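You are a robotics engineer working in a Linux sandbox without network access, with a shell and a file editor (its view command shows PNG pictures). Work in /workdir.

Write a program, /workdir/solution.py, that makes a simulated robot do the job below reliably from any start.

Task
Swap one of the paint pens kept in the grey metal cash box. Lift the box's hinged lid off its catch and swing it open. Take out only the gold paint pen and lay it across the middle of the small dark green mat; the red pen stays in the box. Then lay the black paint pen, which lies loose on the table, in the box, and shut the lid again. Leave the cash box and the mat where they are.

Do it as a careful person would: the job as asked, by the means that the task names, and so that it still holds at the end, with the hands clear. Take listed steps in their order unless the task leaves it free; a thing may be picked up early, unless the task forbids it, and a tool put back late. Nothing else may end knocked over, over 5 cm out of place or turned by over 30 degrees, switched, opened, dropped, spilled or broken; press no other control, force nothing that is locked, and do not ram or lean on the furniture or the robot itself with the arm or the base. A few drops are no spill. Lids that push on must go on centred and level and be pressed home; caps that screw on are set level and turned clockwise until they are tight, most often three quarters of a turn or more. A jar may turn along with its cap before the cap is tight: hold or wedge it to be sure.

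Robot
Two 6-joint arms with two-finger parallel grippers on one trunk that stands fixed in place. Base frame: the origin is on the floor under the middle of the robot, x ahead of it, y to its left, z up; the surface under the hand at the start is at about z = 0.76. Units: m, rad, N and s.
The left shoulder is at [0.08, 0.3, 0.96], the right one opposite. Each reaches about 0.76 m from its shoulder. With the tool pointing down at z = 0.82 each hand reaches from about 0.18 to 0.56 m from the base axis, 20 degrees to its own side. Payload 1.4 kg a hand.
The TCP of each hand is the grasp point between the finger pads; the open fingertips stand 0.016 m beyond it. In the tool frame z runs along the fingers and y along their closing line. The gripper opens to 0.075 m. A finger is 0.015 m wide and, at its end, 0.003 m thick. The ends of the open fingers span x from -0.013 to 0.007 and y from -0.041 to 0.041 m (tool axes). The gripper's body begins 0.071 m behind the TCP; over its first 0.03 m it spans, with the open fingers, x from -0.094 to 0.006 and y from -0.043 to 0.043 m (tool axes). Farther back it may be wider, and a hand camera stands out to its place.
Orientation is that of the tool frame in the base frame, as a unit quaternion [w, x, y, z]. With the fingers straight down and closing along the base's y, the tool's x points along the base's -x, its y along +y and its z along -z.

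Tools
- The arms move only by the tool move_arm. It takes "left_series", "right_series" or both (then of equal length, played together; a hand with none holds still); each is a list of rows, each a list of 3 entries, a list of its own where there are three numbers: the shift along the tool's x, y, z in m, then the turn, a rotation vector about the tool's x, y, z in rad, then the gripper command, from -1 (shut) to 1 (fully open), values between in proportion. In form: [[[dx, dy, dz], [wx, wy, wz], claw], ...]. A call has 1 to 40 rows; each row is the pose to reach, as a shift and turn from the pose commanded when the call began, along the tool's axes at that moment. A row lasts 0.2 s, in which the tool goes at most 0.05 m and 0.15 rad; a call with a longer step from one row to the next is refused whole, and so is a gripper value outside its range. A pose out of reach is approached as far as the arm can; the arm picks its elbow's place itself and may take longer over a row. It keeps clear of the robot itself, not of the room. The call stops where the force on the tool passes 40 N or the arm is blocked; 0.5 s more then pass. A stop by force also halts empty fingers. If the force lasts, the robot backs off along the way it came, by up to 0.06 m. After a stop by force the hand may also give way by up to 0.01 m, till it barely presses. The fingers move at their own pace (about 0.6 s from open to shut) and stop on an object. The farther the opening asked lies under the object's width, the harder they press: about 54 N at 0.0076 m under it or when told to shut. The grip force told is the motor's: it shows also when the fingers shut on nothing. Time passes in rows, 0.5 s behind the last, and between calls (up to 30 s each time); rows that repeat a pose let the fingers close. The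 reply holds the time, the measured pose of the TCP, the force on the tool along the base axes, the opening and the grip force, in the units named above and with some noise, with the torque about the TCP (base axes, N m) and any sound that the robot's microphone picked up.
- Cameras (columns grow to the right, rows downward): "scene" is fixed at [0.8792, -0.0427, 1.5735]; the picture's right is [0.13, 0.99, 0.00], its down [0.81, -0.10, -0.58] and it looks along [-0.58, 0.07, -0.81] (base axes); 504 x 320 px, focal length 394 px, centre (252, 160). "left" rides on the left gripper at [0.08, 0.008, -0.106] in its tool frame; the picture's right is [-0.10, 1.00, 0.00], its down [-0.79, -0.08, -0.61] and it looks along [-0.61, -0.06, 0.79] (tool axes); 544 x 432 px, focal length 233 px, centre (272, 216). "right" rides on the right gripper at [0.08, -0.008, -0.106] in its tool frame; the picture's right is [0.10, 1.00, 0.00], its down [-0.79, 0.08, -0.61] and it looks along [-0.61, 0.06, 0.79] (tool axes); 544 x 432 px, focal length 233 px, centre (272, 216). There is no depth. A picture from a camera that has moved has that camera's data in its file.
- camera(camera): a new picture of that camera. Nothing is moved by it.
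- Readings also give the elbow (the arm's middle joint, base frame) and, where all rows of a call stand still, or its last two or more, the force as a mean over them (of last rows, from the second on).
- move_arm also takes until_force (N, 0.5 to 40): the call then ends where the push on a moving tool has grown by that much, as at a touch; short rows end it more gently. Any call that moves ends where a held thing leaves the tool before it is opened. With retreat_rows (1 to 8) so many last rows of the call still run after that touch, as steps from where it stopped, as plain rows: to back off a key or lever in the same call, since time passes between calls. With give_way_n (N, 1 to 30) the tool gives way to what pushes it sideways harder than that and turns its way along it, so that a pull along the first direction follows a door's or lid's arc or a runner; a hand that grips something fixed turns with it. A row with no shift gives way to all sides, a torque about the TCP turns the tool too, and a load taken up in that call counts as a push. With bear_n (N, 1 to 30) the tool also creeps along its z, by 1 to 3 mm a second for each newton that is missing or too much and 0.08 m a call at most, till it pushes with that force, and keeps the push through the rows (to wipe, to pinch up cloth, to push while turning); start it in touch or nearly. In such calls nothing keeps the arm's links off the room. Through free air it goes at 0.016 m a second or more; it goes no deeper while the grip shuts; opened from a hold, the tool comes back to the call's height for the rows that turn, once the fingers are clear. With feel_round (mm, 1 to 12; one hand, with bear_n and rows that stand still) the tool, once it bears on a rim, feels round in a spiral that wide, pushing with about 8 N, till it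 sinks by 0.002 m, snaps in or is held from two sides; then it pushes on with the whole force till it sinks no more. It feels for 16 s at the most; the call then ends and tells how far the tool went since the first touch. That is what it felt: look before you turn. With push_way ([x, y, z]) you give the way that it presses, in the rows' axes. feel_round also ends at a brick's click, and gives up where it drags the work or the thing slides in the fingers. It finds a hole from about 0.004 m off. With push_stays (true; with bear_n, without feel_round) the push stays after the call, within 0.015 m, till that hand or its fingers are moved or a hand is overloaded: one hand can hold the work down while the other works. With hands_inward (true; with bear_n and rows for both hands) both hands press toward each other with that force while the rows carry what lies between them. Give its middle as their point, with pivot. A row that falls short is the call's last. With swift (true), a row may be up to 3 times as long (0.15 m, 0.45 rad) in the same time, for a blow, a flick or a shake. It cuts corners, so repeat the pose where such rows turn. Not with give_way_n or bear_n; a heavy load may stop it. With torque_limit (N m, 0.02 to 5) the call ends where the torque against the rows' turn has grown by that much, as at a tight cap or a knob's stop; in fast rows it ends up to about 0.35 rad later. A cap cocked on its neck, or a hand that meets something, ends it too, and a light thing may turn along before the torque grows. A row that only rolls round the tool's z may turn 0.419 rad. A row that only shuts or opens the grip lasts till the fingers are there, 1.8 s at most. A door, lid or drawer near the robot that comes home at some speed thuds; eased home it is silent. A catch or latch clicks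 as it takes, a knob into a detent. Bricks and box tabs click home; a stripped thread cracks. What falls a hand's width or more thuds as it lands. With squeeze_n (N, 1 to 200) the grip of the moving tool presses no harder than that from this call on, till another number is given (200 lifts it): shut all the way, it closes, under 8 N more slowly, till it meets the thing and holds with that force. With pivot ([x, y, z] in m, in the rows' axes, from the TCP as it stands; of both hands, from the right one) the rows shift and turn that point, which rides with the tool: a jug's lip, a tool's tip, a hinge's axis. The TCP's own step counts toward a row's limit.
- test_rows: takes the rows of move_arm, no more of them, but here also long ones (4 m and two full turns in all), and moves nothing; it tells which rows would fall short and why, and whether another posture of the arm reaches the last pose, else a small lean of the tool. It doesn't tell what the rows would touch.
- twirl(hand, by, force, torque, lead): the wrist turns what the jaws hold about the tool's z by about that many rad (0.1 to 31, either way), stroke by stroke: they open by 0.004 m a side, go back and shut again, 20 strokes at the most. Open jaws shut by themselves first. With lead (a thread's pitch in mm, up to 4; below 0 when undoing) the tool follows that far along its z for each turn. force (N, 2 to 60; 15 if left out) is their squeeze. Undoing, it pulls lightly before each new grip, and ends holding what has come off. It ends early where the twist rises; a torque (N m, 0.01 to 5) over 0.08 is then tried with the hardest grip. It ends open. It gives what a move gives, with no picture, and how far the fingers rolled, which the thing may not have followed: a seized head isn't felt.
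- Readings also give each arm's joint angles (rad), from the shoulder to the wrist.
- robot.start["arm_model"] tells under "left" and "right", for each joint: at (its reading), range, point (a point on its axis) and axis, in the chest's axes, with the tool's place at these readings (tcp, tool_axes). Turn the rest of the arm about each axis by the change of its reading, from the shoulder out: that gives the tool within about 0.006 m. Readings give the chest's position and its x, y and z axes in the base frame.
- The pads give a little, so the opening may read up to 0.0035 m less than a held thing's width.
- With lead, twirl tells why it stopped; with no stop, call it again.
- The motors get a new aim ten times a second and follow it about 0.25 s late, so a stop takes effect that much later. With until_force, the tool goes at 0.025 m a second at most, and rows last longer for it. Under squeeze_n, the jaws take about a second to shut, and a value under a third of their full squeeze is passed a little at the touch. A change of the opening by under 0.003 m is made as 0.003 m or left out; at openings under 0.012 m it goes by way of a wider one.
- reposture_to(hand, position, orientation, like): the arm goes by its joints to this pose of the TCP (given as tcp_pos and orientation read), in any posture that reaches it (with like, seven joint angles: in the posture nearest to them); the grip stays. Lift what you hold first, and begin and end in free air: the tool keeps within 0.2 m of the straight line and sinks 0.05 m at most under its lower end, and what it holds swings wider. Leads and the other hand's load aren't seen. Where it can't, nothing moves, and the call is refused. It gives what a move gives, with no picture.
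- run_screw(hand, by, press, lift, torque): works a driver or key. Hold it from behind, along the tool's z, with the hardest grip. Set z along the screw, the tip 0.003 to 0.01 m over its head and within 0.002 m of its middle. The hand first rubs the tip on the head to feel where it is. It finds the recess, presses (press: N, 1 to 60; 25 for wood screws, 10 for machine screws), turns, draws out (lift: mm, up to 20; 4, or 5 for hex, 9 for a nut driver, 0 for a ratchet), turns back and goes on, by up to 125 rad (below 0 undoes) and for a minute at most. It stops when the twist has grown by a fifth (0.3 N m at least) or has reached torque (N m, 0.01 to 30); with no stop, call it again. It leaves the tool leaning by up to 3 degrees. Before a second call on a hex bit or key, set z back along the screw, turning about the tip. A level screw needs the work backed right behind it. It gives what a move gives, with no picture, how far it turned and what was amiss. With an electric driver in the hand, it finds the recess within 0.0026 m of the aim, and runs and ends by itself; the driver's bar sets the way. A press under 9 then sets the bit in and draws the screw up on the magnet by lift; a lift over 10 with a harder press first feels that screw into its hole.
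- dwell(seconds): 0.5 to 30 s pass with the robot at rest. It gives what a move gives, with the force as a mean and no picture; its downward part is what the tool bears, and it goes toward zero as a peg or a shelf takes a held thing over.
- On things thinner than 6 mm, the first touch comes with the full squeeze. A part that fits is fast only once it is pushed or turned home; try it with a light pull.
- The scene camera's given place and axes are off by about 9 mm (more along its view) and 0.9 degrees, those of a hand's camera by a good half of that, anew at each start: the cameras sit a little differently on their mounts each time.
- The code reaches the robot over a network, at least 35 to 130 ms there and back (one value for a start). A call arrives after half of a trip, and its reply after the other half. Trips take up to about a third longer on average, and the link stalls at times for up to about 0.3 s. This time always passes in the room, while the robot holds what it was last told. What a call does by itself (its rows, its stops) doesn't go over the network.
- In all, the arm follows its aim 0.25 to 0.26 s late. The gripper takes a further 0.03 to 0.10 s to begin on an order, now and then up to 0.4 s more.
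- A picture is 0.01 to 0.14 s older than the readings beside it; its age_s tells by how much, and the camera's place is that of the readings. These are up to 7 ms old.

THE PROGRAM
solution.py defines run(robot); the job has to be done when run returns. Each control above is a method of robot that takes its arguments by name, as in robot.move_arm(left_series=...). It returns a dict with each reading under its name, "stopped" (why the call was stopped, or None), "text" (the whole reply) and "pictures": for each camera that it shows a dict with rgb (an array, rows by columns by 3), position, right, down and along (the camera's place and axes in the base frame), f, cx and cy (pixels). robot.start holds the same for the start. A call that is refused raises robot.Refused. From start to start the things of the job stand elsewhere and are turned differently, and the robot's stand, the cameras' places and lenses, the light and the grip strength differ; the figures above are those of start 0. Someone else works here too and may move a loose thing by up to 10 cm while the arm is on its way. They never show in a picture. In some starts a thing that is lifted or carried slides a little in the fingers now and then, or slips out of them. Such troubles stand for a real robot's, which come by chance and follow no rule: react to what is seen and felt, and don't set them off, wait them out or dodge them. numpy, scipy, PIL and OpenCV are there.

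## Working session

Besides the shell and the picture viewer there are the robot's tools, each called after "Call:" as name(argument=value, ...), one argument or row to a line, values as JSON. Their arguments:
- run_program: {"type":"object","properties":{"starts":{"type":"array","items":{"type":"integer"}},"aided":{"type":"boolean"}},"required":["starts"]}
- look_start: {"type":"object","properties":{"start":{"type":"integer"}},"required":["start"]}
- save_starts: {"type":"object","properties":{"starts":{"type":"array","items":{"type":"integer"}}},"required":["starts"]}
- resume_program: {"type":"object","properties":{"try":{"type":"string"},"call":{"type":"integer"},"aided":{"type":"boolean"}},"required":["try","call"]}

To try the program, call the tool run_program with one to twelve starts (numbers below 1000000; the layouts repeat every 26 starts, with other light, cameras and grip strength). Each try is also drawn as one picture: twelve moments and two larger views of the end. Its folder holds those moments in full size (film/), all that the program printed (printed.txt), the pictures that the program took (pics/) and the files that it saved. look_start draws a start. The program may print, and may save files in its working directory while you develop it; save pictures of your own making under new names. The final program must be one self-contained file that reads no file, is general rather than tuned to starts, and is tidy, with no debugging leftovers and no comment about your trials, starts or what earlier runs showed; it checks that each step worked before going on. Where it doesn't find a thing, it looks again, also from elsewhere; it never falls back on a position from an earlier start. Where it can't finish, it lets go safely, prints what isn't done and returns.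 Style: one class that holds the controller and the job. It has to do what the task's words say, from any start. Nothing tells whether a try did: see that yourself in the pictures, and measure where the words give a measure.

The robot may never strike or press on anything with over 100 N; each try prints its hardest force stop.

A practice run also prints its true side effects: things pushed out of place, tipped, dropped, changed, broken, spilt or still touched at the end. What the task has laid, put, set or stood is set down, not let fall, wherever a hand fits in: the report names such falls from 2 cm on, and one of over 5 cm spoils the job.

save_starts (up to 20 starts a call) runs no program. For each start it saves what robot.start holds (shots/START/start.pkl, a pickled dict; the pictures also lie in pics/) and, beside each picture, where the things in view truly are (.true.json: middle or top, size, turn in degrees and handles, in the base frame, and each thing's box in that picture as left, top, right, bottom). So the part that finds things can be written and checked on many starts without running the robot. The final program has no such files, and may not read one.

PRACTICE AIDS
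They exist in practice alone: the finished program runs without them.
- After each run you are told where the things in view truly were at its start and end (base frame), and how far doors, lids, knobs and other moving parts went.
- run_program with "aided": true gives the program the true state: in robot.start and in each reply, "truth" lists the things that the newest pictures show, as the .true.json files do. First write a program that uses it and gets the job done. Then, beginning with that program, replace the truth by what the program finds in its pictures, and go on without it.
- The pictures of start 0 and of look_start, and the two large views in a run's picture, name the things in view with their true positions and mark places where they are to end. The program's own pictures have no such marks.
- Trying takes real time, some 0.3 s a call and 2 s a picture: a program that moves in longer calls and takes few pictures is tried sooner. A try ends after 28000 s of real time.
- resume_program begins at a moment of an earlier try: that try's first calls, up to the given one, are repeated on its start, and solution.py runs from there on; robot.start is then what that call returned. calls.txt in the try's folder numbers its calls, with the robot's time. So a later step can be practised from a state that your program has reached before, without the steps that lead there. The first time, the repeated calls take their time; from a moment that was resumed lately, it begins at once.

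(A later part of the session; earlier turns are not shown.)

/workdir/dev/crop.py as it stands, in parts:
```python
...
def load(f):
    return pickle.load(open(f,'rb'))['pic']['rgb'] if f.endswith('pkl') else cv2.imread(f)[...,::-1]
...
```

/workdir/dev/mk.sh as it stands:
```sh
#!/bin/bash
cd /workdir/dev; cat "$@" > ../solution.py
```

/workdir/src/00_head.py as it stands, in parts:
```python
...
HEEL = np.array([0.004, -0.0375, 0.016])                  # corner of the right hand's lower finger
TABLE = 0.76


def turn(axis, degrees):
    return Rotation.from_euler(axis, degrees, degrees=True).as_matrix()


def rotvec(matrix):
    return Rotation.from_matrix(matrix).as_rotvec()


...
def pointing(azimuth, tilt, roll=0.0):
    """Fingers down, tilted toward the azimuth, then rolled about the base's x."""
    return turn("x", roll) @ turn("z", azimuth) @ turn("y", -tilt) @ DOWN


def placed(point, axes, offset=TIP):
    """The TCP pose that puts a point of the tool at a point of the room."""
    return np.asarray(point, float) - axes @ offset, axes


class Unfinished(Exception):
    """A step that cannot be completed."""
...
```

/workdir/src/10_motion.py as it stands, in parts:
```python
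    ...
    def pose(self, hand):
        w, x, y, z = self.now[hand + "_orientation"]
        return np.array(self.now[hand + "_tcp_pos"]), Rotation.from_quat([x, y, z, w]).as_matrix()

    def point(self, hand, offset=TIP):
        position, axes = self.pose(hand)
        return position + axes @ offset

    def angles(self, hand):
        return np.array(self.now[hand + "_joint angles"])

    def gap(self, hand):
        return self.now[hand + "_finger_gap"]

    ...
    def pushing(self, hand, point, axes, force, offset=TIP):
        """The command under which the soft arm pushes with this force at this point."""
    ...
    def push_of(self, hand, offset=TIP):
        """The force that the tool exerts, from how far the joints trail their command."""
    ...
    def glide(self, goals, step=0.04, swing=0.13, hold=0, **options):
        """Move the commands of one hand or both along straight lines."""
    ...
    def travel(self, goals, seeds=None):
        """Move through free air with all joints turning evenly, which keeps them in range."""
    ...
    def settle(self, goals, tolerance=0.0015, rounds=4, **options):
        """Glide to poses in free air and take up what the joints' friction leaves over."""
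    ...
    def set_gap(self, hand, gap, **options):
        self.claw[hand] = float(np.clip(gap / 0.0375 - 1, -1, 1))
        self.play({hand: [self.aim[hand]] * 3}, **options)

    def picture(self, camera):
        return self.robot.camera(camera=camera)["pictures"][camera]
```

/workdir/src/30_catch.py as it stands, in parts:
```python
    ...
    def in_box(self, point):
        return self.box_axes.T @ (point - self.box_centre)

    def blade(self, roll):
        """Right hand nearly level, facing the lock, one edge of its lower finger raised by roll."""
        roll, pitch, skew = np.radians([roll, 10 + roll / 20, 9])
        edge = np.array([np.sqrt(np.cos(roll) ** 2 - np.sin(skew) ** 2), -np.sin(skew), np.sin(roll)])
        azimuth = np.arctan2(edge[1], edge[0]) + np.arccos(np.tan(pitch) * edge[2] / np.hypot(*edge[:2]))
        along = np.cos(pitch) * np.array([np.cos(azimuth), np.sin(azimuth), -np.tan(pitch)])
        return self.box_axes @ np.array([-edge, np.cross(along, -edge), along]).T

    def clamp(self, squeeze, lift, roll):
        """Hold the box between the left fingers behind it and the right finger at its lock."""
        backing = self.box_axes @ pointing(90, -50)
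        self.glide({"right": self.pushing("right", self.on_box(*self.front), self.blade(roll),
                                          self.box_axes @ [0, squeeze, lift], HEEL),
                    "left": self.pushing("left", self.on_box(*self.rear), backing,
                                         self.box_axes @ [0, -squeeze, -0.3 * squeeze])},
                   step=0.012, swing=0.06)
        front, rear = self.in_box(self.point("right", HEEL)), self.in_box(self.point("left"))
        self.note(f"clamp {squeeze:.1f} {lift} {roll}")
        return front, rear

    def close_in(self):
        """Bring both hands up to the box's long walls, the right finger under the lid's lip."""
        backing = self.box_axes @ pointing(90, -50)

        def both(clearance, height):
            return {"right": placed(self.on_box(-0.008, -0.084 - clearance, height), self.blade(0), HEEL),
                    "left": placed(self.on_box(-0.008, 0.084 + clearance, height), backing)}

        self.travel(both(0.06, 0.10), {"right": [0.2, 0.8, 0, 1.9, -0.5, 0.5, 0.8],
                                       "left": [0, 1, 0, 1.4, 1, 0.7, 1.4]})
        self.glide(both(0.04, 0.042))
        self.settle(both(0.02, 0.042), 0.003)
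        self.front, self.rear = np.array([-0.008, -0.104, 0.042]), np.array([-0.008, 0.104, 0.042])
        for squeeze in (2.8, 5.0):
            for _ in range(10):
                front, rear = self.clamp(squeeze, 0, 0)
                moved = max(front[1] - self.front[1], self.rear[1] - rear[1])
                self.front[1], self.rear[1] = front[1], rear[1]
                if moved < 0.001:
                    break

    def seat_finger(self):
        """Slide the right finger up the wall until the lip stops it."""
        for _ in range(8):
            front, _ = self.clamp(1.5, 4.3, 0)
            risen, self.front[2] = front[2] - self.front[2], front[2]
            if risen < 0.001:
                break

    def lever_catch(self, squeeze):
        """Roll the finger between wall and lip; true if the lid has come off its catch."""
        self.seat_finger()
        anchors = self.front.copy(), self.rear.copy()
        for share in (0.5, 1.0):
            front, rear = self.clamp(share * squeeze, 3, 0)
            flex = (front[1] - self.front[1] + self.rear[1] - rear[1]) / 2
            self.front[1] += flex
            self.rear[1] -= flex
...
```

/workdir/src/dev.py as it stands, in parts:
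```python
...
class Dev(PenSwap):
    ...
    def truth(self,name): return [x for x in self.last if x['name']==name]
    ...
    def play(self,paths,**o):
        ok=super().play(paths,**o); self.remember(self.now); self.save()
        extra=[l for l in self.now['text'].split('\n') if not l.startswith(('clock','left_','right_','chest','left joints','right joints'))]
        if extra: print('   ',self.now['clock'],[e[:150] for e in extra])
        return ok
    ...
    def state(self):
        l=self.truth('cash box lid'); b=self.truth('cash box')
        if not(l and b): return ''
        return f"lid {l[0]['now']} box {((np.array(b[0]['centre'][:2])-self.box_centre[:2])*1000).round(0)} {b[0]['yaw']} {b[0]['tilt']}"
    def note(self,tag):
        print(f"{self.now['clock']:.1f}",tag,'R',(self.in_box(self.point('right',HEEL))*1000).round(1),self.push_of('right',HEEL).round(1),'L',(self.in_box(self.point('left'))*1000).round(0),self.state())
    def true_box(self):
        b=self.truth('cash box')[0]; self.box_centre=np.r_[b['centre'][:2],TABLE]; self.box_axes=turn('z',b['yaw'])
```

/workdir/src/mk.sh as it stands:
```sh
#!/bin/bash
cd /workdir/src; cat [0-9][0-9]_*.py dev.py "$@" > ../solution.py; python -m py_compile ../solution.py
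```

```bash
cd /workdir/src; cat > off.py <<'E'
import sys,pickle,glob,numpy as np
def source():
    src=''.join(open(f).read() for f in sorted(glob.glob('/workdir/src/[0-9][0-9]_*.py')))+open('/workdir/src/dev.py').read()
    g={}; exec(compile(src,'sol','exec'),g); return g
G=source(); globals().update({k:v for k,v in G.items() if not k.startswith('__')})
def states(run):
    S=pickle.load(open(f'/workdir/runs/{run}/states.pkl','rb')); out={}
    for t,b in S.items():
        c=Dev.__new__(Dev); c.__dict__.update(pickle.loads(b)); out[t]=c
    return out
E
python - <<'E'
from off import *
for t,c in list(states('031_start10').items())[:20]:
    print(t,(c.in_box(c.point('left'))*1000).round(1),c.push_of('left').round(1),np.degrees(c.angles('left')).round(1),np.degrees(rotvec(c.pose('left')[1]@pointing(90,-50).T)).round(1))
L=pickle.load(open('/workdir/runs/028_start10/log.pkl','rb'))
for tag,cmd,r in L[:14]:
    c.now=r; c.aim=cmd
    print(r['clock'],(c.in_box(c.point('left'))*1000).round(1),c.push_of('left').round(1),np.degrees(c.angles('left')).round(1),np.degrees(rotvec(c.pose('left')[1]@pointing(90,-50).T)).round(1))
E
```

```text
3.2 [-10.9 143.4 101. ] [0.8 0.3 0.6] [-8.3 43.6  0.  91.1 55.6 41.5 76.5] [ 0.7  0.1 -0.6]
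4.2 [ -5.5 126.1  45.6] [ 0.6 -0.7  0.2] [-5.8 49.9  0.  94.1 42.2 41.2 80.8] [ 0.9 -0.8 -0.2]
5.0 [ -7.6 105.4  39.7] [ 0.7 -0.4  0.4] [-2.9 49.7  0.  96.1 37.9 40.8 85.1] [ 0.7  0.  -0.3]
5.8 [ -7.7 105.2  39.6] [ 0.7 -0.3  0.5] [-2.9 49.8  0.  96.1 37.9 40.9 85.1] [ 0.7  0.  -0.4]
6.5 [-11.   99.8  39.3] [-0.  -0.7  0.3] [-2.2 49.8  0.  96.8 37.3 40.2 85.4] [ 0.1  0.3 -0.7]
7.3 [-11.3  95.2  38.8] [ 0.3 -0.5  0.5] [-1.6 49.7  0.  96.9 36.6 40.2 86.1] [ 0.2  0.3 -0.9]
8.1 [-11.4  93.1  37.6] [ 0.4 -1.7 -0.1] [-1.3 49.7  0.  97.4 35.7 40.2 87.2] [ 0.2  0.6 -0.6]
8.8 [-11.2  92.6  37. ] [ 0.4 -2.5 -0.5] [-1.2 49.7  0.  97.6 35.3 40.2 87.7] [ 0.1  0.9 -0.2]
9.7 [-11.1  92.6  37. ] [ 0.4 -2.7 -0.6] [-1.2 49.7  0.  97.6 35.3 40.2 87.8] [ 0.1  0.8 -0.2]
10.4 [-11.   92.5  36.8] [ 0.1 -2.6 -0.5] [-1.2 49.7  0.  97.6 35.2 40.2 88. ] [ 0.1  0.9 -0. ]
11.2 [-13.2  91.9  35.7] [ 0.2 -4.5 -1. ] [-1.1 49.7  0.  98.  35.1 40.2 88.5] [0.1 1.7 0.1]
12.2 [-10.2  92.7  35.6] [-0.1 -1.5  0. ] [-1.2 49.7  0.  97.9 34.5 40.3 88.5] [0.3 1.  0.2]
13.0 [-10.1  92.6  35.8] [-0.2 -1.4  0. ] [-1.2 49.7  0.  97.9 34.5 40.3 88.5] [0.2 0.9 0.2]
13.9 [-10.9  91.3  35.2] [-0.6 -6.1 -1.2] [-1.  49.7  0.  98.1 34.4 40.3 89.1] [0.3 1.4 0.4]
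14.9 [-13.1  90.5  30.3] [ -1.3 -11.9  -1.7] [-0.6 49.7  0.  98.4 33.9 41.6 89.6] [1.6 1.6 0.3]
16.3 [-12.8  90.9  28.2] [ -0.6 -12.9  -1.6] [-0.5 49.7  0.  98.5 33.8 42.3 89.7] [2.4 1.6 0.2]
17.6 [-13.1  91.   27.4] [ -0.3 -12.9  -1.5] [-0.5 49.7  0.  98.5 33.8 42.5 89.6] [2.5 1.7 0.1]
18.6 [-13.   91.4  27.1] [ -0.6 -10.8  -0.7] [-0.5 49.7  0.  98.5 33.8 42.6 89.7] [2.6 1.7 0.2]
19.6 [-12.3  92.   26.9] [-0.6 -8.9 -0. ] [-0.5 49.7  0.  98.5 33.6 42.7 89.7] [2.6 1.6 0.3]
20.5 [-12.5  92.3  26.9] [-0.6 -7.6  0.5] [-0.6 49.7  0.  98.5 33.8 42.7 89.7] [2.7 1.7 0.4]
2.4 [ -8.5 170.1 141.6] [0.1 0.  0.6] [-0.8 46.8  0.  58.8 84.6 73.3 56.9] [ 29.8  -8.5 -29.9]
4.3 [ -5.8 119.9  53.7] [0.8 0.  0.3] [-5.  48.6  0.  94.4 42.5 40.8 81.5] [ 0.6 -0.9 -0.6]
5.1 [-6.  98.5 44.8] [ 0.3 -0.6  0.1] [-1.9 48.6  0.  97.  36.2 40.6 86.7] [ 0.6 -0.7 -0.2]
5.9 [-8.7 97.5 43.4] [ 0.4 -0.7  0.2] [-1.9 48.7  0.  97.6 35.8 40.2 87.2] [0.2 0.1 0. ]
6.7 [-5.5 92.5 43.2] [ 0.3 -2.1 -0.9] [-1.2 48.7  0.  97.7 34.3 40.2 89. ] [ 0.2 -0.1  0.5]
7.4 [-6.3 91.6 42.3] [ 0.2 -3.3 -1.3] [-1.  48.7  0.  97.9 34.  40.3 89.1] [ 0.2 -0.   0.5]
8.2 [-6.5 91.1 41.9] [-0.2 -4.1 -1.4] [-0.9 48.6  0.  98.2 33.6 40.3 89.3] [ 0.3 -0.1  0.5]
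8.9 [-8.  87.6 42.2] [-0.6 -3.4 -0.9] [-0.5 48.6  0.  98.2 33.7 40.2 89.4] [0.1 0.1 0.1]
9.7 [-8.3 87.9 42.2] [-0.  -2.5 -0.5] [-0.5 48.6  0.  98.1 34.  40.2 89.2] [0.2 0.1 0. ]
10.8 [-8.3 88.  42.2] [-0.  -2.5 -0.5] [-0.5 48.6  0.  98.1 34.  40.2 89.2] [0.2 0.1 0. ]
11.6 [-7.6 88.4 42.4] [-0.1 -2.2 -0.5] [-0.6 48.6  0.  98.2 33.7 40.2 89.4] [ 0.2 -0.   0.1]
12.6 [-8.9 86.7 42.8] [-0.3 -9.  -2.5] [-0.4 48.6  0.  98.  34.2 40.1 89.6] [0.1 0.5 0.1]
13.7 [-7.2 84.9 42.1] [ -1.4 -17.7  -4.8] [-0.2 48.7  0.  98.3 32.9 40.  89.6] [-0.  -0.4 -0.1]
14.9 [-7.1 85.1 41.9] [ -1.4 -17.8  -4.9] [-0.2 48.7  0.  98.3 32.9 40.  89.6] [-0.  -0.4 -0.1]
```

```bash
cd /workdir/src; cat > t2.py <<'E'
def run(robot):
    c=Dev(robot); c.true_box(); note=c.note; c.note=lambda t:None
    c.close_in(); c.picture('scene')
    y0=c.front[1]
    def show(tag,f): print(tag,(f*1000).round(1),c.push_of('right',HEEL).round(1),c.state())
    for phi in (0,30):
        for sign in (-1,1):
            c.front[:]=[-0.008,y0-0.006,0.036 if sign<0 else 0.028]; c.clamp(0,0,phi); c.front[1]=y0
            N=8 if sign<0 else 3
            c.clamp(N,0,phi); out=[]
            for k in range(1,7):
                f,r=c.clamp(N,sign*k*N/3.2,phi); F=c.push_of('right',HEEL); out.append(f'{f[2]*1000:.1f}({F[1]:.1f},{F[2]:.1f})')
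                if abs(f[2]-c.front[2])>0.012: break
            print('friction phi',phi,'N',N*sign,' '.join(out))
    for x in (-0.07,):
        out=[]
        c.front[:]=[x,y0-0.012,0.04]; c.clamp(0,0,0)
        for z in np.arange(0.040,0.075,0.0018):
            c.front[:]=[x,y0-0.012,z]; c.clamp(0,0,0); c.front[1]=y0
            f,r=c.clamp(5,0,0); b=c.truth('cash box')[0]['centre'][1]-c.box_centre[1]
            out.append(f'{f[2]*1000:.1f}:{f[1]*1000:.1f}/{(r[1]-f[1])*1000:.1f}')
        print('profile',x,' '.join(out),c.state())
    c.picture('right')
E
./mk.sh t2.py
```

```text
(no output)
```

Call:
run_program(
  starts=[10],
  aided=true,
)

```text
start 10: the program crashed; ended at 3 s after 1 calls; force stops 0; side effects: none; picture: runs/032_start10/film.png
truly, at the start (base frame, m): cash box lid middle [0.47, 0.048, 0.836], turned to -0.0 degrees (shut 0.0, open 105.0); small craft mat middle [0.414, -0.207, 0.761], turned -32.0 degrees; paint pen middle [0.336, -0.13, 0.766], turned -90.0 degrees; paint pen cap middle [0.283, -0.131, 0.766], turned -90.0 degrees; tape backing middle [0.574, -0.186, 0.76], its own corners [[0.61, -0.166, 0.76], [0.536, -0.17, 0.76], [0.538, -0.206, 0.76], [0.613, -0.202, 0.76]], 100% lying open; tape backing middle [0.627, -0.293, 0.76], its own corners [[0.63, -0.266, 0.76], [0.603, -0.28, 0.76], [0.624, -0.319, 0.76], [0.651, -0.305, 0.76]], 100% lying open; 50 dollar hang tag middle [0.402, 0.537, 0.76], turned -177.0 degrees; 35 dollar hang tag middle [0.345, 0.537, 0.76], turned 180.0 degrees; cash box middle [0.47, 0.05, 0.786], turned 0.0 degrees; packed bath pouf middle [0.646, 0.467, 0.815], turned -86.0 degrees; fern gift bow middle [0.653, 0.441, 0.986], turned -88.0 degrees; fern gift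 bag middle [0.686, 0.451, 0.861]; bottle cap middle [0.694, 0.484, 0.914], turned -83.0 degrees; shower gel bottle middle [0.694, 0.484, 0.837], turned -83.0 degrees; cellophane sleeve middle [0.724, -0.212, 0.76], its own corners [[0.84, -0.197, 0.76], [0.672, -0.108, 0.76], [0.608, -0.227, 0.76], [0.776, -0.316, 0.76]], 100% lying open; tape roll middle [0.661, -0.08, 0.769], turned -90.0 degrees
truly, at the end (base frame, m): cash box lid middle [0.47, 0.048, 0.836], turned to -0.0 degrees (shut 0.0, open 105.0); paint pen middle [0.436, 0.033, 0.77], turned -90.0 degrees; cash box top [0.47, 0.05, 0.764], turned 0.0 degrees; cash box middle [0.47, 0.05, 0.786], turned 0.0 degrees; tape backing middle [0.574, -0.186, 0.76], its own corners [[0.61, -0.166, 0.76], [0.536, -0.17, 0.76], [0.538, -0.206, 0.76], [0.613, -0.202, 0.76]], 100% lying open; paint pen cap middle [0.283, -0.131, 0.766], turned -90.0 degrees; tape roll middle [0.661, -0.08, 0.769], turned -90.0 degrees; leaflet middle [0.726, -0.196, 0.761], its own corners [[0.816, -0.177, 0.76], [0.678, -0.118, 0.76], [0.637, -0.215, 0.76], [0.774, -0.274, 0.76]], 100% lying open; leaflet middle [0.728, -0.2, 0.762], its own corners [[0.819, -0.189, 0.761], [0.687, -0.118, 0.761], [0.637, -0.211, 0.761], [0.769, -0.282, 0.761]], 100% lying open; cellophane sleeve middle [0.724, -0.212, 0.76], its own corners [[0.84, -0.197, 0.76], [0.672, -0.108, 0.76], [0.608, -0.227, 0.76], [0.776, -0.316, 0.76]], 100% lying open; body mist bottle middle [0.7, 0.409, 0.855], turned -85.0 degrees; packed bath pouf middle [0.646, 0.467, 0.815], turned -86.0 degrees; fern gift bow middle [0.653, 0.441, 0.986], turned -88.0 degrees; fern gift bag middle [0.686, 0.451, 0.861]; curling ribbon coil middle [0.776, 0.007, 0.779]; fern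 gift bag front handle middle [0.671, 0.445, 1.003], turned -88.0 degrees
truly, parts that move: cash box lid turns from 0 (shut) to 105 (open) degrees: -0 at the start, -0 to -0 on the way, -0 at the end
Traceback (most recent call last):
  File "solution.py", line 310, in run
    c.close_in(); c.picture('scene')
    ~~~~~~~~~~^^
  File "solution.py", line 222, in close_in
    self.travel(both(0.06, 0.10), {"right": [0.2, 0.8, 0, 1.9, -0.5, 0.5, 0.8],
    ~~~~~~~~~~~^^^^^^^^^^^^^^^^^^^^^^^^^^^^^^^^^^^^^^^^^^^^^^^^^^^^^^^^^^^^^^^^
  File "solution.py", line 161, in travel
    return self.play({hand: path[1:] for hand, path in paths.items()})
           ~~~~~~~~~^^^^^^^^^^^^^^^^^^^^^^^^^^^^^^^^^^^^^^^^^^^^^^^^^^
  File "solution.py", line 292, in play
    ok=super().play(paths,**o); self.remember(self.now); self.save()
                                                         ~~~~~~~~~^^
  File "solution.py", line 290, in save
    self.states[self.now['clock']]=pickle.dumps(d); pickle.dump(self.states,open('states.pkl','wb'))
                                   ~~~~~~~~~~~~^^^
AttributeError: Can't get local object 'run.<locals>.<lambda>'
```

```bash
cd /workdir/src; sed -i 's/note=c.note; c.note=lambda t:None/Dev.note=lambda s,t:None/' t2.py; ./mk.sh t2.py
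```

```text
(no output)
```

Call:
run_program(
  starts=[10],
  aided=true,
)

```text
start 10: the program ran to its end; ended at 77 s after 80 calls; force stops 0; side effects: cash box is still touched; cash box lid is still touched; picture: runs/033_start10/film.png
truly, at the start (base frame, m): cash box lid middle [0.47, 0.048, 0.836], turned to -0.0 degrees (shut 0.0, open 105.0); small craft mat middle [0.414, -0.207, 0.761], turned -32.0 degrees; paint pen middle [0.336, -0.13, 0.766], turned -90.0 degrees; paint pen cap middle [0.283, -0.131, 0.766], turned -90.0 degrees; tape backing middle [0.574, -0.186, 0.76], its own corners [[0.61, -0.166, 0.76], [0.536, -0.17, 0.76], [0.538, -0.206, 0.76], [0.613, -0.202, 0.76]], 100% lying open; tape backing middle [0.627, -0.293, 0.76], its own corners [[0.63, -0.266, 0.76], [0.603, -0.28, 0.76], [0.624, -0.319, 0.76], [0.651, -0.305, 0.76]], 100% lying open; 50 dollar hang tag middle [0.402, 0.537, 0.76], turned -177.0 degrees; 35 dollar hang tag middle [0.345, 0.537, 0.76], turned 180.0 degrees; cash box middle [0.47, 0.05, 0.786], turned 0.0 degrees; packed bath pouf middle [0.646, 0.467, 0.815], turned -86.0 degrees; fern gift bow middle [0.653, 0.441, 0.986], turned -88.0 degrees; fern gift bag middle [0.686, 0.451, 0.861]; bottle cap middle [0.694, 0.484, 0.914], turned -83.0 degrees; shower gel bottle middle [0.694, 0.484, 0.837], turned -83.0 degrees; cellophane sleeve middle [0.724, -0.212, 0.76], its own corners [[0.84, -0.197, 0.76], [0.672, -0.108, 0.76], [0.608, -0.227, 0.76], [0.776, -0.316, 0.76]], 100% lying open; tape roll middle [0.661, -0.08, 0.769], turned -90.0 degrees
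truly, at the end (base frame, m): cash box lid middle [0.47, 0.046, 0.836], turned to -0.0 degrees (shut 0.0, open 105.0); paint pen middle [0.435, 0.033, 0.77], turned -94.0 degrees; small craft mat middle [0.414, -0.207, 0.761], turned -32.0 degrees; cash box middle [0.47, 0.048, 0.786], turned -4.0 degrees; paint pen cap middle [0.382, 0.036, 0.77], turned -94.0 degrees; paint pen cap middle [0.283, -0.131, 0.766], turned -90.0 degrees; tape backing middle [0.574, -0.186, 0.76], its own corners [[0.61, -0.166, 0.76], [0.536, -0.17, 0.76], [0.538, -0.206, 0.76], [0.613, -0.202, 0.76]], 100% lying open; tape roll middle [0.661, -0.08, 0.769], turned -90.0 degrees; body mist bottle middle [0.7, 0.409, 0.855], turned -85.0 degrees; packed bath pouf middle [0.646, 0.467, 0.815], turned -86.0 degrees; leaflet middle [0.726, -0.196, 0.761], its own corners [[0.816, -0.177, 0.76], [0.678, -0.118, 0.76], [0.637, -0.215, 0.76], [0.774, -0.274, 0.76]], 100% lying open; fern gift bag middle [0.686, 0.451, 0.861]; leaflet middle [0.728, -0.2, 0.762], its own corners [[0.819, -0.189, 0.761], [0.687, -0.118, 0.761], [0.637, -0.211, 0.761], [0.769, -0.282, 0.761]], 100% lying open; cellophane sleeve middle [0.724, -0.212, 0.76], its own corners [[0.84, -0.197, 0.76], [0.672, -0.108, 0.76], [0.608, -0.227, 0.76], [0.776, -0.316, 0.76]], 100% lying open; packed bath pouf middle [0.805, 0.328, 0.815], turned -80.0 degrees; 50 dollar hang tag middle [0.402, 0.537, 0.76], turned -177.0 degrees
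truly, parts that move: cash box lid turns from 0 (shut) to 105 (open) degrees: -0 at the start, -0 to -0 on the way, -0 at the end
friction phi 0 N -8 39.9(7.9,-2.8) 35.2(7.0,-3.9) 21.0(5.0,-3.3)
friction phi 0 N 3 28.6(2.4,1.4) 29.1(2.4,2.4) 29.2(2.5,3.1) 29.7(2.6,3.6) 31.5(2.7,3.9) 32.2(2.8,4.6)
friction phi 30 N -8 30.9(7.0,-2.0) 28.1(6.4,-3.3) 20.2(4.7,-3.9)
friction phi 30 N 3 30.7(2.7,0.6) 30.8(2.8,1.4) 31.4(3.0,2.3) 31.6(3.0,3.3) 31.9(3.1,4.2) 32.9(3.2,4.8)
profile -0.07 43.3:-80.6/172.0 44.6:-79.7/170.9 43.9:-79.5/170.8 43.8:-79.4/170.5 45.4:-79.3/170.5 47.5:-79.5/170.6 48.0:-80.2/171.2 50.1:-79.9/170.8 53.1:-80.1/171.0 53.4:-80.1/170.9 56.1:-79.9/171.0 56.9:-79.9/171.1 59.7:-80.1/170.8 61.4:-79.7/170.2 61.8:-79.6/169.9 65.4:-78.8/169.6 66.0:-78.8/169.0 70.5:-78.1/168.4 69.9:-78.4/168.3 72.1:-78.3/168.2 lid -0.0 box [ 0. -2.] -4.0 0
```

```bash
cd /workdir/src; python - <<'E'
s=open('30_catch.py').read()
s=s.replace("def blade(self, roll):","def blade(self, roll, pitch=10):").replace("np.radians([roll, 10 + roll / 20, 9])","np.radians([roll, pitch, self.skew])")
s=s.replace("def clamp(self, squeeze, lift, roll):","def clamp(self, squeeze, lift, roll, pitch=10):").replace("self.blade(roll),\n","self.blade(roll, pitch),\n")
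s=s.replace("[0, -squeeze, -0.3 * squeeze]","[0, -squeeze, 0]").replace("pointing(90, -50)","pointing(90, -54)")
s=s.replace("np.array([-0.008, 0.104, 0.042])","np.array([-0.008, 0.104, 0.05])")
a=s.index("    def seat_finger"); b=s.index("    def lever_catch")
s=s[:a]+'''    def seat_finger(self, pitch=10):
        """Raise the right finger, just off the wall, until the lip stops it."""
        wall = self.front[1]
        self.front[1] = wall - 0.004
        self.clamp(0, 0, 0, pitch)
        for _ in range(8):
            front, _ = self.clamp(0, 4.5, 0, pitch)
            risen, self.front[2] = front[2] - self.front[2], front[2]
            if risen < 0.001:
                break
        self.front[1] = wall

'''+s[b:]
open('30_catch.py','w').write(s)
E
cat > t3.py <<'E'
def run(robot):
    c=Dev(robot); c.skew=9; c.true_box(); Dev.note=lambda s,t:None
    c.close_in(); c.picture('scene')
    A=c.front.copy(),c.rear.copy()
    for p0,p1,skew,N in [(10,12,9,15),(10,28,9,15),(10,28,9,12),(6,24,9,12),(15,30,9,12),(10,28,3,12),(10,28,15,12)]:
        c.skew=skew; c.front,c.rear=A[0].copy(),A[1].copy()
        c.seat_finger(p0); out=[f'seat {c.front[2]*1000:.1f}']
        for share in (0.5,1):
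            f,r=c.clamp(share*N,3.5,0,p0); flex=(f[1]-c.front[1]+c.rear[1]-r[1])/2; c.front[1]+=flex; c.rear[1]-=flex
        for phi in (0,8,16,24,32):
            f,r=c.clamp(N,3,phi,p0+(p1-p0)*phi/32); F=c.push_of('right',HEEL)
            out.append(f"{c.truth('cash box lid')[0]['now']}@{f[2]*1000:.1f}")
            if c.truth('cash box lid')[0]['now']>2.2: break
        print((p0,p1,skew,N),' '.join(out),F.round(1),'L',(r*1000).round(0),c.state())
        c.front,c.rear=A[0].copy(),A[1].copy()
        c.clamp(2,0,phi,p0+(p1-p0)*phi/32); c.front[1]-=0.004; c.clamp(0,0,0,p0)
        for k in range(2):
            f,r=c.clamp(5,0,0,p0); c.front[1],c.rear[1]=f[1],r[1]
        A=c.front.copy(),c.rear.copy()
E
./mk.sh t3.py
```

```text
(no output)
```

Call:
run_program(
  starts=[10,5],
  aided=true,
)

```text
start 10: the program ran to its end; ended at 144 s after 128 calls; force stops 0; side effects: cash box is still touched; cash box lid is still touched; picture: runs/034_start10/film.png
truly, at the start (base frame, m): cash box lid middle [0.47, 0.048, 0.836], turned to -0.0 degrees (shut 0.0, open 105.0); small craft mat middle [0.414, -0.207, 0.761], turned -32.0 degrees; paint pen middle [0.336, -0.13, 0.766], turned -90.0 degrees; paint pen cap middle [0.283, -0.131, 0.766], turned -90.0 degrees; tape backing middle [0.574, -0.186, 0.76], its own corners [[0.61, -0.166, 0.76], [0.536, -0.17, 0.76], [0.538, -0.206, 0.76], [0.613, -0.202, 0.76]], 100% lying open; tape backing middle [0.627, -0.293, 0.76], its own corners [[0.63, -0.266, 0.76], [0.603, -0.28, 0.76], [0.624, -0.319, 0.76], [0.651, -0.305, 0.76]], 100% lying open; 50 dollar hang tag middle [0.402, 0.537, 0.76], turned -177.0 degrees; 35 dollar hang tag middle [0.345, 0.537, 0.76], turned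 180.0 degrees; cash box middle [0.47, 0.05, 0.786], turned 0.0 degrees; packed bath pouf middle [0.646, 0.467, 0.815], turned -86.0 degrees; fern gift bow middle [0.653, 0.441, 0.986], turned -88.0 degrees; fern gift bag middle [0.686, 0.451, 0.861]; bottle cap middle [0.694, 0.484, 0.914], turned -83.0 degrees; shower gel bottle middle [0.694, 0.484, 0.837], turned -83.0 degrees; cellophane sleeve middle [0.724, -0.212, 0.76], its own corners [[0.84, -0.197, 0.76], [0.672, -0.108, 0.76], [0.608, -0.227, 0.76], [0.776, -0.316, 0.76]], 100% lying open; tape roll middle [0.661, -0.08, 0.769], turned -90.0 degrees
truly, at the end (base frame, m): cash box lid middle [0.468, 0.043, 0.836], turned to -0.0 degrees (shut 0.0, open 105.0); small craft mat middle [0.414, -0.207, 0.761], turned -32.0 degrees; paint pen middle [0.336, -0.13, 0.766], turned -90.0 degrees; cash box middle [0.468, 0.045, 0.786], turned 0.0 degrees; tape backing middle [0.574, -0.186, 0.76], its own corners [[0.61, -0.166, 0.76], [0.536, -0.17, 0.76], [0.538, -0.206, 0.76], [0.613, -0.202, 0.76]], 100% lying open; tape roll middle [0.661, -0.08, 0.769], turned -90.0 degrees; paint pen cap middle [0.283, -0.131, 0.766], turned -90.0 degrees; 25 dollar price card middle [0.7, -0.023, 0.761], its own corners [[0.693, 0.027, 0.76], [0.66, -0.055, 0.76], [0.707, -0.074, 0.76], [0.741, 0.008, 0.76]], 100% lying open; 35 dollar price card middle [0.705, -0.028, 0.762], its own corners [[0.693, 0.021, 0.761], [0.669, -0.064, 0.761], [0.718, -0.078, 0.76], [0.742, 0.007, 0.761]], 100% lying open; 50 dollar price card middle [0.71, -0.034, 0.762], its own corners [[0.694, 0.015, 0.762], [0.676, -0.072, 0.761], [0.726, -0.082, 0.76], [0.744, 0.005, 0.761]], 100% lying open; leaflet middle [0.726, -0.196, 0.761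], its own corners [[0.816, -0.177, 0.76], [0.678, -0.118, 0.76], [0.637, -0.215, 0.76], [0.774, -0.274, 0.76]], 100% lying open; leaflet middle [0.728, -0.2, 0.762], its own corners [[0.819, -0.189, 0.761], [0.687, -0.118, 0.761], [0.637, -0.211, 0.761], [0.769, -0.282, 0.761]], 100% lying open; cellophane sleeve middle [0.724, -0.212, 0.76], its own corners [[0.84, -0.197, 0.76], [0.672, -0.108, 0.76], [0.608, -0.227, 0.76], [0.776, -0.316, 0.76]], 100% lying open; curling ribbon coil middle [0.776, 0.007, 0.779]; body mist bottle middle [0.7, 0.409, 0.855], turned -85.0 degrees; packed bath pouf middle [0.646, 0.467, 0.815], turned -86.0 degrees
truly, parts that move: cash box lid turns from 0 (shut) to 105 (open) degrees: -0 at the start, -0 to 2.5 on the way, -0 at the end
(10, 12, 9, 15) seat 58.0 -0.0@57.8 -0.0@57.1 0.4@56.8 -0.0@54.5 -0.0@52.7 [ 0.9 16.4  2.4] L [-5. 84. 65.] lid -0.0 box [0. 0.] 0.0 0
(10, 28, 9, 15) seat 58.0 -0.0@58.0 0.0@57.4 0.6@57.6 1.2@57.4 2.2@58.0 [ 1.7 16.6  0.8] L [-4. 84. 65.] lid 2.2 box [ 1. -1.] 0.0 0
(10, 28, 9, 12) seat 57.8 -0.0@57.9 0.1@57.6 0.6@57.2 0.0@53.0 0.0@50.9 [-0.  11.3  3.8] L [-6. 84. 60.] lid 0.0 box [ 0. -1.] 0.0 0
(6, 24, 9, 12) seat 57.9 -0.0@57.6 -0.0@56.7 -0.0@55.6 0.0@53.9 0.0@52.2 [-0.4 11.3  3.3] L [-6. 83. 61.] lid 0.0 box [-1. -2.] -1.0 0
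(15, 30, 9, 12) seat 58.5 -0.0@57.9 0.2@57.8 0.7@57.6 1.4@57.5 2.5@58.1 [ 0.9 12.9  1.4] L [-5. 83. 60.] lid 2.5 box [-1. -4.] -1.0 0
(10, 28, 3, 12) seat 58.7 0.0@58.4 0.2@57.7 -0.0@55.1 0.0@52.1 0.1@49.9 [-0.2 11.2  3.8] L [-6. 81. 61.] lid 0.1 box [-2. -5.] -1.0 0
(10, 28, 15, 12) seat 57.7 -0.0@57.3 0.1@57.6 0.5@57.4 1.1@57.7 2.2@58.1 [ 1.7 13.5  0.2] L [-5. 80. 60.] lid 2.2 box [-4. -6.] -1.0 0

start 5: the program ran to its end; ended at 142 s after 119 calls; force stops 0; side effects: cash box is still touched; cash box lid is still touched; picture: runs/034_start5/film.png
truly, at the start (base frame, m): cash box lid middle [0.52, 0.098, 0.836], turned to -0.0 degrees (shut 0.0, open 105.0); small craft mat middle [0.488, -0.258, 0.761], turned 159.0 degrees; paint pen middle [0.386, -0.08, 0.766], turned -90.0 degrees; paint pen cap middle [0.333, -0.081, 0.766], turned -90.0 degrees; cash box middle [0.52, 0.1, 0.786], turned 0.0 degrees; tape backing middle [0.624, -0.136, 0.76], its own corners [[0.66, -0.116, 0.76], [0.586, -0.12, 0.76], [0.588, -0.156, 0.76], [0.663, -0.152, 0.76]], 100% lying open; tape backing middle [0.677, -0.243, 0.76], its own corners [[0.68, -0.216, 0.76], [0.653, -0.23, 0.76], [0.674, -0.269, 0.76], [0.701, -0.255, 0.76]], 100% lying open; 35 dollar hang tag middle [0.395, 0.587, 0.76], turned 180.0 degrees; 50 dollar hang tag middle [0.452, 0.587, 0.76], turned -177.0 degrees; ribbon offcut middle [0.69, -0.367, 0.762]; water glass middle [0.35, -0.633, 0.813], turned -90.0 degrees; paper scrap middle [0.683, -0.502, 0.761], its own corners [[0.729, -0.466, 0.76], [0.624, -0.5, 0.76], [0.636, -0.538, 0.76], [0.741, -0.504, 0.76]], 100% lying open; packed bath pouf middle [0.696, 0.517, 0.815], turned -86.0 degrees; body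 mist bottle middle [0.75, 0.459, 0.855], turned -85.0 degrees; fern gift bag middle [0.736, 0.501, 0.861]; soap box middle [0.715, -0.556, 0.79], turned -164.0 degrees
truly, at the end (base frame, m): cash box lid middle [0.526, 0.1, 0.836], turned to -0.0 degrees (shut 0.0, open 105.0); small craft mat middle [0.488, -0.258, 0.761], turned 159.0 degrees; cash box middle [0.526, 0.102, 0.786], turned 1.0 degrees; paint pen cap middle [0.489, 0.098, 0.77], turned -89.0 degrees; paint pen middle [0.542, 0.1, 0.77], turned -89.0 degrees; tape backing middle [0.624, -0.136, 0.76], its own corners [[0.66, -0.116, 0.76], [0.586, -0.12, 0.76], [0.588, -0.156, 0.76], [0.663, -0.152, 0.76]], 100% lying open; tape roll middle [0.711, -0.03, 0.769], turned -90.0 degrees; paint pen cap middle [0.333, -0.081, 0.766], turned -90.0 degrees; 25 dollar price card middle [0.75, 0.027, 0.761], its own corners [[0.743, 0.077, 0.76], [0.71, -0.005, 0.76], [0.757, -0.024, 0.76], [0.791, 0.058, 0.76]], 100% lying open; 35 dollar price card middle [0.755, 0.022, 0.762], its own corners [[0.743, 0.071, 0.761], [0.719, -0.014, 0.761], [0.768, -0.028, 0.76], [0.792, 0.057, 0.761]], 100% lying open; 50 dollar price card middle [0.76, 0.016, 0.762], its own corners [[0.744, 0.065, 0.762], [0.726, -0.022, 0.761], [0.776, -0.032, 0.76], [0.794, 0.055, 0.761]], 100% lying open; curling ribbon middle [0.785, 0.135, 0.763]; tape backing middle [0.677, -0.243, 0.76], its own corners [[0.68, -0.216, 0.76], [0.653, -0.23, 0.76], [0.674, -0.269, 0.76], [0.701, -0.255, 0.76]], 100% lying open; leaflet middle [0.776, -0.146, 0.761], its own corners [[0.866, -0.127, 0.76], [0.728, -0.068, 0.76], [0.687, -0.165, 0.76], [0.824, -0.224, 0.76]], 100% lying open; leaflet middle [0.778, -0.15, 0.762], its own corners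 [[0.869, -0.139, 0.761], [0.737, -0.068, 0.761], [0.687, -0.161, 0.761], [0.819, -0.232, 0.761]], 100% lying open; cellophane sleeve middle [0.774, -0.162, 0.76], its own corners [[0.89, -0.147, 0.76], [0.722, -0.058, 0.76], [0.658, -0.177, 0.76], [0.826, -0.266, 0.76]], 100% lying open
truly, parts that move: cash box lid turns from 0 (shut) to 105 (open) degrees: -0 at the start, -0 to 2 on the way, -0 at the end
(10, 12, 9, 15) seat 57.4 -0.0@57.1 -0.0@58.8 0.2@58.3 0.5@59.0 1.1@60.5 [ 2.3 18.8  0.5] L [-7. 76. 65.] lid 1.1 box [ 0. -2.] 1.0 0
(10, 28, 9, 15) seat 57.2 -0.0@57.2 -0.0@58.5 0.3@59.2 0.9@60.4 1.6@63.1 [ 3.1 19.1 -1.6] L [-7. 77. 64.] lid 1.6 box [ 1. -1.] 1.0 0
(10, 28, 9, 12) seat 57.3 -0.0@57.1 -0.0@58.0 0.2@58.4 0.8@59.7 1.5@61.7 [ 3.8 16.7 -2.2] L [-6. 79. 61.] lid 1.5 box [ 2. -1.] 1.0 0
(6, 24, 9, 12) seat 57.6 -0.0@57.7 -0.0@58.2 0.2@58.7 0.7@59.9 1.4@61.8 [ 2.7 15.9 -1.3] L [-6. 79. 62.] lid 1.4 box [3. 0.] 1.0 0
(15, 30, 9, 12) seat 56.7 -0.0@56.3 -0.0@57.8 0.4@58.6 0.9@60.4 1.6@62.0 [ 3.4 16.2 -2. ] L [-7. 80. 60.] lid 1.6 box [3. 0.] 1.0 0
(10, 28, 3, 12) seat 56.4 -0.0@56.0 -0.0@57.0 0.4@57.7 1.0@58.6 2.0@61.1 [ 2.9 15.9 -1.2] L [-7. 80. 61.] lid 2.0 box [4. 0.] 1.0 0
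(10, 28, 15, 12) seat 58.4 -0.0@58.1 -0.0@59.2 0.2@59.7 0.7@61.3 1.5@63.1 [ 3.5 16.  -1.7] L [-7. 81. 60.] lid 1.5 box [5. 1.] 1.0 0
```

```bash
cd /workdir/src; cat > 30_catch.py <<'E'
    # ------------------------------------------------------------------ the catch

    def on_box(self, x, y, z):
        """A point given in the box's frame: x along it, y from the lock to the hinge, z up."""
        return self.box_centre + self.box_axes @ [x, y, z]

    def in_box(self, point):
        return self.box_axes.T @ (point - self.box_centre)

    def blade(self, roll):
        """Right hand facing the lock, one edge of its lower finger raised by roll degrees."""
        roll, pitch, skew = np.radians([roll, 15 + 0.45 * roll, 11])
        edge = np.array([np.sqrt(np.cos(roll) ** 2 - np.sin(skew) ** 2), -np.sin(skew), np.sin(roll)])
        azimuth = np.arctan2(edge[1], edge[0]) + np.arccos(np.tan(pitch) * edge[2] / np.hypot(*edge[:2]))
        along = np.cos(pitch) * np.array([np.cos(azimuth), np.sin(azimuth), -np.tan(pitch)])
        return self.box_axes @ np.array([-edge, np.cross(along, -edge), along]).T

    def backing(self):
        """Left hand behind the box, both open fingers facing its rear wall."""
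        return self.box_axes @ pointing(90, -54)

    def clamp(self, squeeze, lift, roll):
        """Squeeze the box between the two hands; gives both contact points in the box's frame."""
        self.glide({"right": self.pushing("right", self.on_box(*self.front), self.blade(roll),
                                          self.box_axes @ [0, squeeze, lift], HEEL),
                    "left": self.pushing("left", self.on_box(*self.rear), self.backing(),
                                         self.box_axes @ [0, -squeeze, -0.14 * squeeze])},
                   step=0.012, swing=0.07)
        front, rear = self.in_box(self.point("right", HEEL)), self.in_box(self.point("left"))
        self.note(f"clamp {squeeze:.1f} {lift} {roll}")
        return front, rear

    def close_in(self):
        """Bring the hands to either side of the box, the right finger below the lid's lip."""
        def both(clearance, height):
            return {"right": placed(self.on_box(LEVER_X, -WALL - clearance, height), self.blade(0), HEEL),
                    "left": placed(self.on_box(LEVER_X, WALL + clearance, height + 0.008), self.backing())}

        self.travel(both(0.06, 0.10), {"right": [0.2, 0.8, 0, 1.9, -0.5, 0.5, 0.8],
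                                       "left": [0, 1, 0, 1.4, 1, 0.7, 1.4]})
        self.glide(both(0.04, 0.04))
        self.settle(both(0.022, 0.04), 0.003)
        self.front = np.array([LEVER_X, -WALL - 0.022, 0.04])
        self.rear = np.array([LEVER_X, WALL + 0.022, 0.048])

    def touch_walls(self):
        """Creep in from both sides, too lightly to slide the box, until both hands touch it."""
        for squeeze in (2.8, 5.0):
            for _ in range(12):
                front, rear = self.clamp(squeeze, 0, 0)
                moved = max(front[1] - self.front[1], self.rear[1] - rear[1])
                self.front[1], self.rear[1] = front[1], rear[1]
                if moved < 0.001:
                    break

    def seat_finger(self):
        """Raise the right finger, just off the wall, until the lip stops it."""
        wall = self.front[1]
        self.front[1] = wall - 0.004
        self.clamp(0, 0, 0)
        for _ in range(8):
            front, _ = self.clamp(0, 4.5, 0)
            risen, self.front[2] = front[2] - self.front[2], front[2]
            if risen < 0.001:
                break
        self.front[1] = wall

    def lever_catch(self, squeeze):
        """Roll the finger between the wall's top edge and the lip; true if the lid then lifts."""
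        wall, back, seat = self.front[1], self.rear[1], self.front[2]
        for share in (0.5, 1.0):
            front, rear = self.clamp(share * squeeze, 3.5, 0)
            flex = (front[1] - self.front[1] + self.rear[1] - rear[1]) / 2
            self.front[1] += flex
            self.rear[1] -= flex
        pressed = front[1]
        for roll, share in ((12, 1.0), (22, 1.0), (30, 0.85), (36, 0.7), (41, 0.55)):
            front, _ = self.clamp(share * squeeze, 3, roll)
            if abs(front[2] - seat - 0.002) > 0.009 or front[1] > pressed + 0.008:
                break
        self.front[1:], self.rear[1] = (wall, max(front[2], seat)), back
        front, _ = self.clamp(0.35 * squeeze, 4.5, roll)
        for _ in range(5):
            self.front[2] = front[2]
            front, _ = self.clamp(2.0, 4.5, roll)
            if front[2] > seat + 0.02:
                return True
        self.front[2] = 0.04
        self.clamp(0, 0, roll)
        self.clamp(0, 0, 0)
        return False

    def release_catch(self):
        """Lift the lid off its catch and prop it on the right finger; gives the lid's angle."""
        self.close_in()
        for squeeze in (15, 20, 25, 25):
            self.touch_walls()
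            self.seat_finger()
            wall, seat = self.front[1:]
            if self.lever_catch(squeeze):
                self.front[1:] = wall + 0.012, seat + 0.018
                self.clamp(2.0, 2.5, 25)
                self.front[1:] = wall + 0.018, seat + 0.022
                front, _ = self.clamp(1.5, 2.5, 5)
                return np.degrees((front[2] - seat + 0.007) / 0.172)
        raise Unfinished("the lid does not come off its catch")

E
cat > 40_lid.py <<'E'
    # ------------------------------------------------------------------ the lid

    def at_handle(self, angle, away=0.0, press=0.0, carry=False):
        """The left hand's command at the lid's handle, with the lid open by angle degrees."""
        swing = turn("x", -angle)
        point = self.on_box(*(HINGE + swing @ (self.handle + [0, 0, away])))
        axes = self.box_axes @ turn("x", -min(angle, WRIST_SWING)) @ pointing(0, 35)
        weight = 3.3 * np.cos(np.radians(angle + 12)) if carry else 0.0
        return self.pushing("left", point, axes, self.box_axes @ swing @ [0, 0, weight - press])

    def swing_lid(self, start, end, **how):
        angles = np.linspace(start, end, int(abs(end - start) / 3) + 2)[1:]
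        done = self.play({"left": [self.at_handle(angle, **how) for angle in angles]})
        self.note(f"swing {end}")
        return done

    def grip_handle(self):
        self.set_gap("left", 0.0, squeeze_n=25)
        self.note(f"grip {self.gap('left')}")
        return 0.004 < self.gap("left") < 0.012

    def open_lid(self, angle):
        """Take the propped lid by its handle, swing it up and ease it back onto its stop."""
        self.handle = np.array([0.0, -HINGE[1], 0.031])
        self.claw["left"] = 0.2
        self.glide({"left": placed(self.on_box(0, WALL + 0.03, 0.15), self.backing())})
        self.travel({"left": self.at_handle(angle, 0.06)})
        self.settle({"left": self.at_handle(angle, 0.025)}, 0.002)
        self.note("above")
        self.glide({"left": self.at_handle(angle, -0.002, 2.0)}, step=0.01, hold=1)
        self.note("down")
        if not self.grip_handle():
            raise Unfinished("the lid's handle was missed")
        self.swing_lid(angle, angle + 5, carry=True)
        out = self.on_box(LEVER_X, -WALL - 0.06, self.front[2] - 0.004)
        self.glide({"right": placed(out, self.blade(5), HEEL)}, step=0.02)
        self.swing_lid(angle + 5, 92, carry=True)
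        self.set_gap("left", 0.035)
        self.note("let go")
        self.swing_lid(92, 106)
        self.glide({"left": self.at_handle(106, 0.025)}, step=0.01)
        self.note("open")

    def shut_lid(self):
        self.glide({"left": self.at_handle(104)}, step=0.01)
        self.swing_lid(104, 88, press=1.0)
        if not self.grip_handle():
            raise Unfinished("the lid's handle was missed")
        self.swing_lid(88, 10, carry=True)
        self.swing_lid(10, 0, carry=True)
        self.glide({"left": self.at_handle(0, 0, 8.0)}, step=0.005, hold=2)
        self.note("pressed")
        self.glide({"left": self.at_handle(0)})
        self.set_gap("left", 0.04)
        self.glide({"left": self.at_handle(0, 0.07)})
        self.note("shut")

E
python - <<'E'
s=open('00_head.py').read()
s=s.replace("TABLE = 0.76\n","""TABLE = 0.76
WALL = 0.084                                              # the cash box's half width
HINGE = np.array([0.0, 0.086, 0.054])                     # in the box's frame
LEVER_X = -0.008                                          # where along the lip the finger levers
WRIST_SWING = 84                                          # degrees that the left wrist can follow the lid
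""")
open('00_head.py','w').write(s)
s=open('dev.py').read()
s=s.replace("""'L',(self.in_box(self.point('left'))*1000).round(0),""","""'L',(self.in_box(self.point('left'))*1000).round(0),self.push_of('left').round(0),""")
open('dev.py','w').write(s)
E
cat > t4.py <<'E'
def run(robot):
    c=Dev(robot); c.true_box(); c.picture('scene')
    a=c.release_catch(); print('angle',a)
    c.open_lid(a); c.picture('scene'); c.picture('right'); c.picture('left')
    c.shut_lid()
E
./mk.sh t4.py
```

```text
(no output)
```

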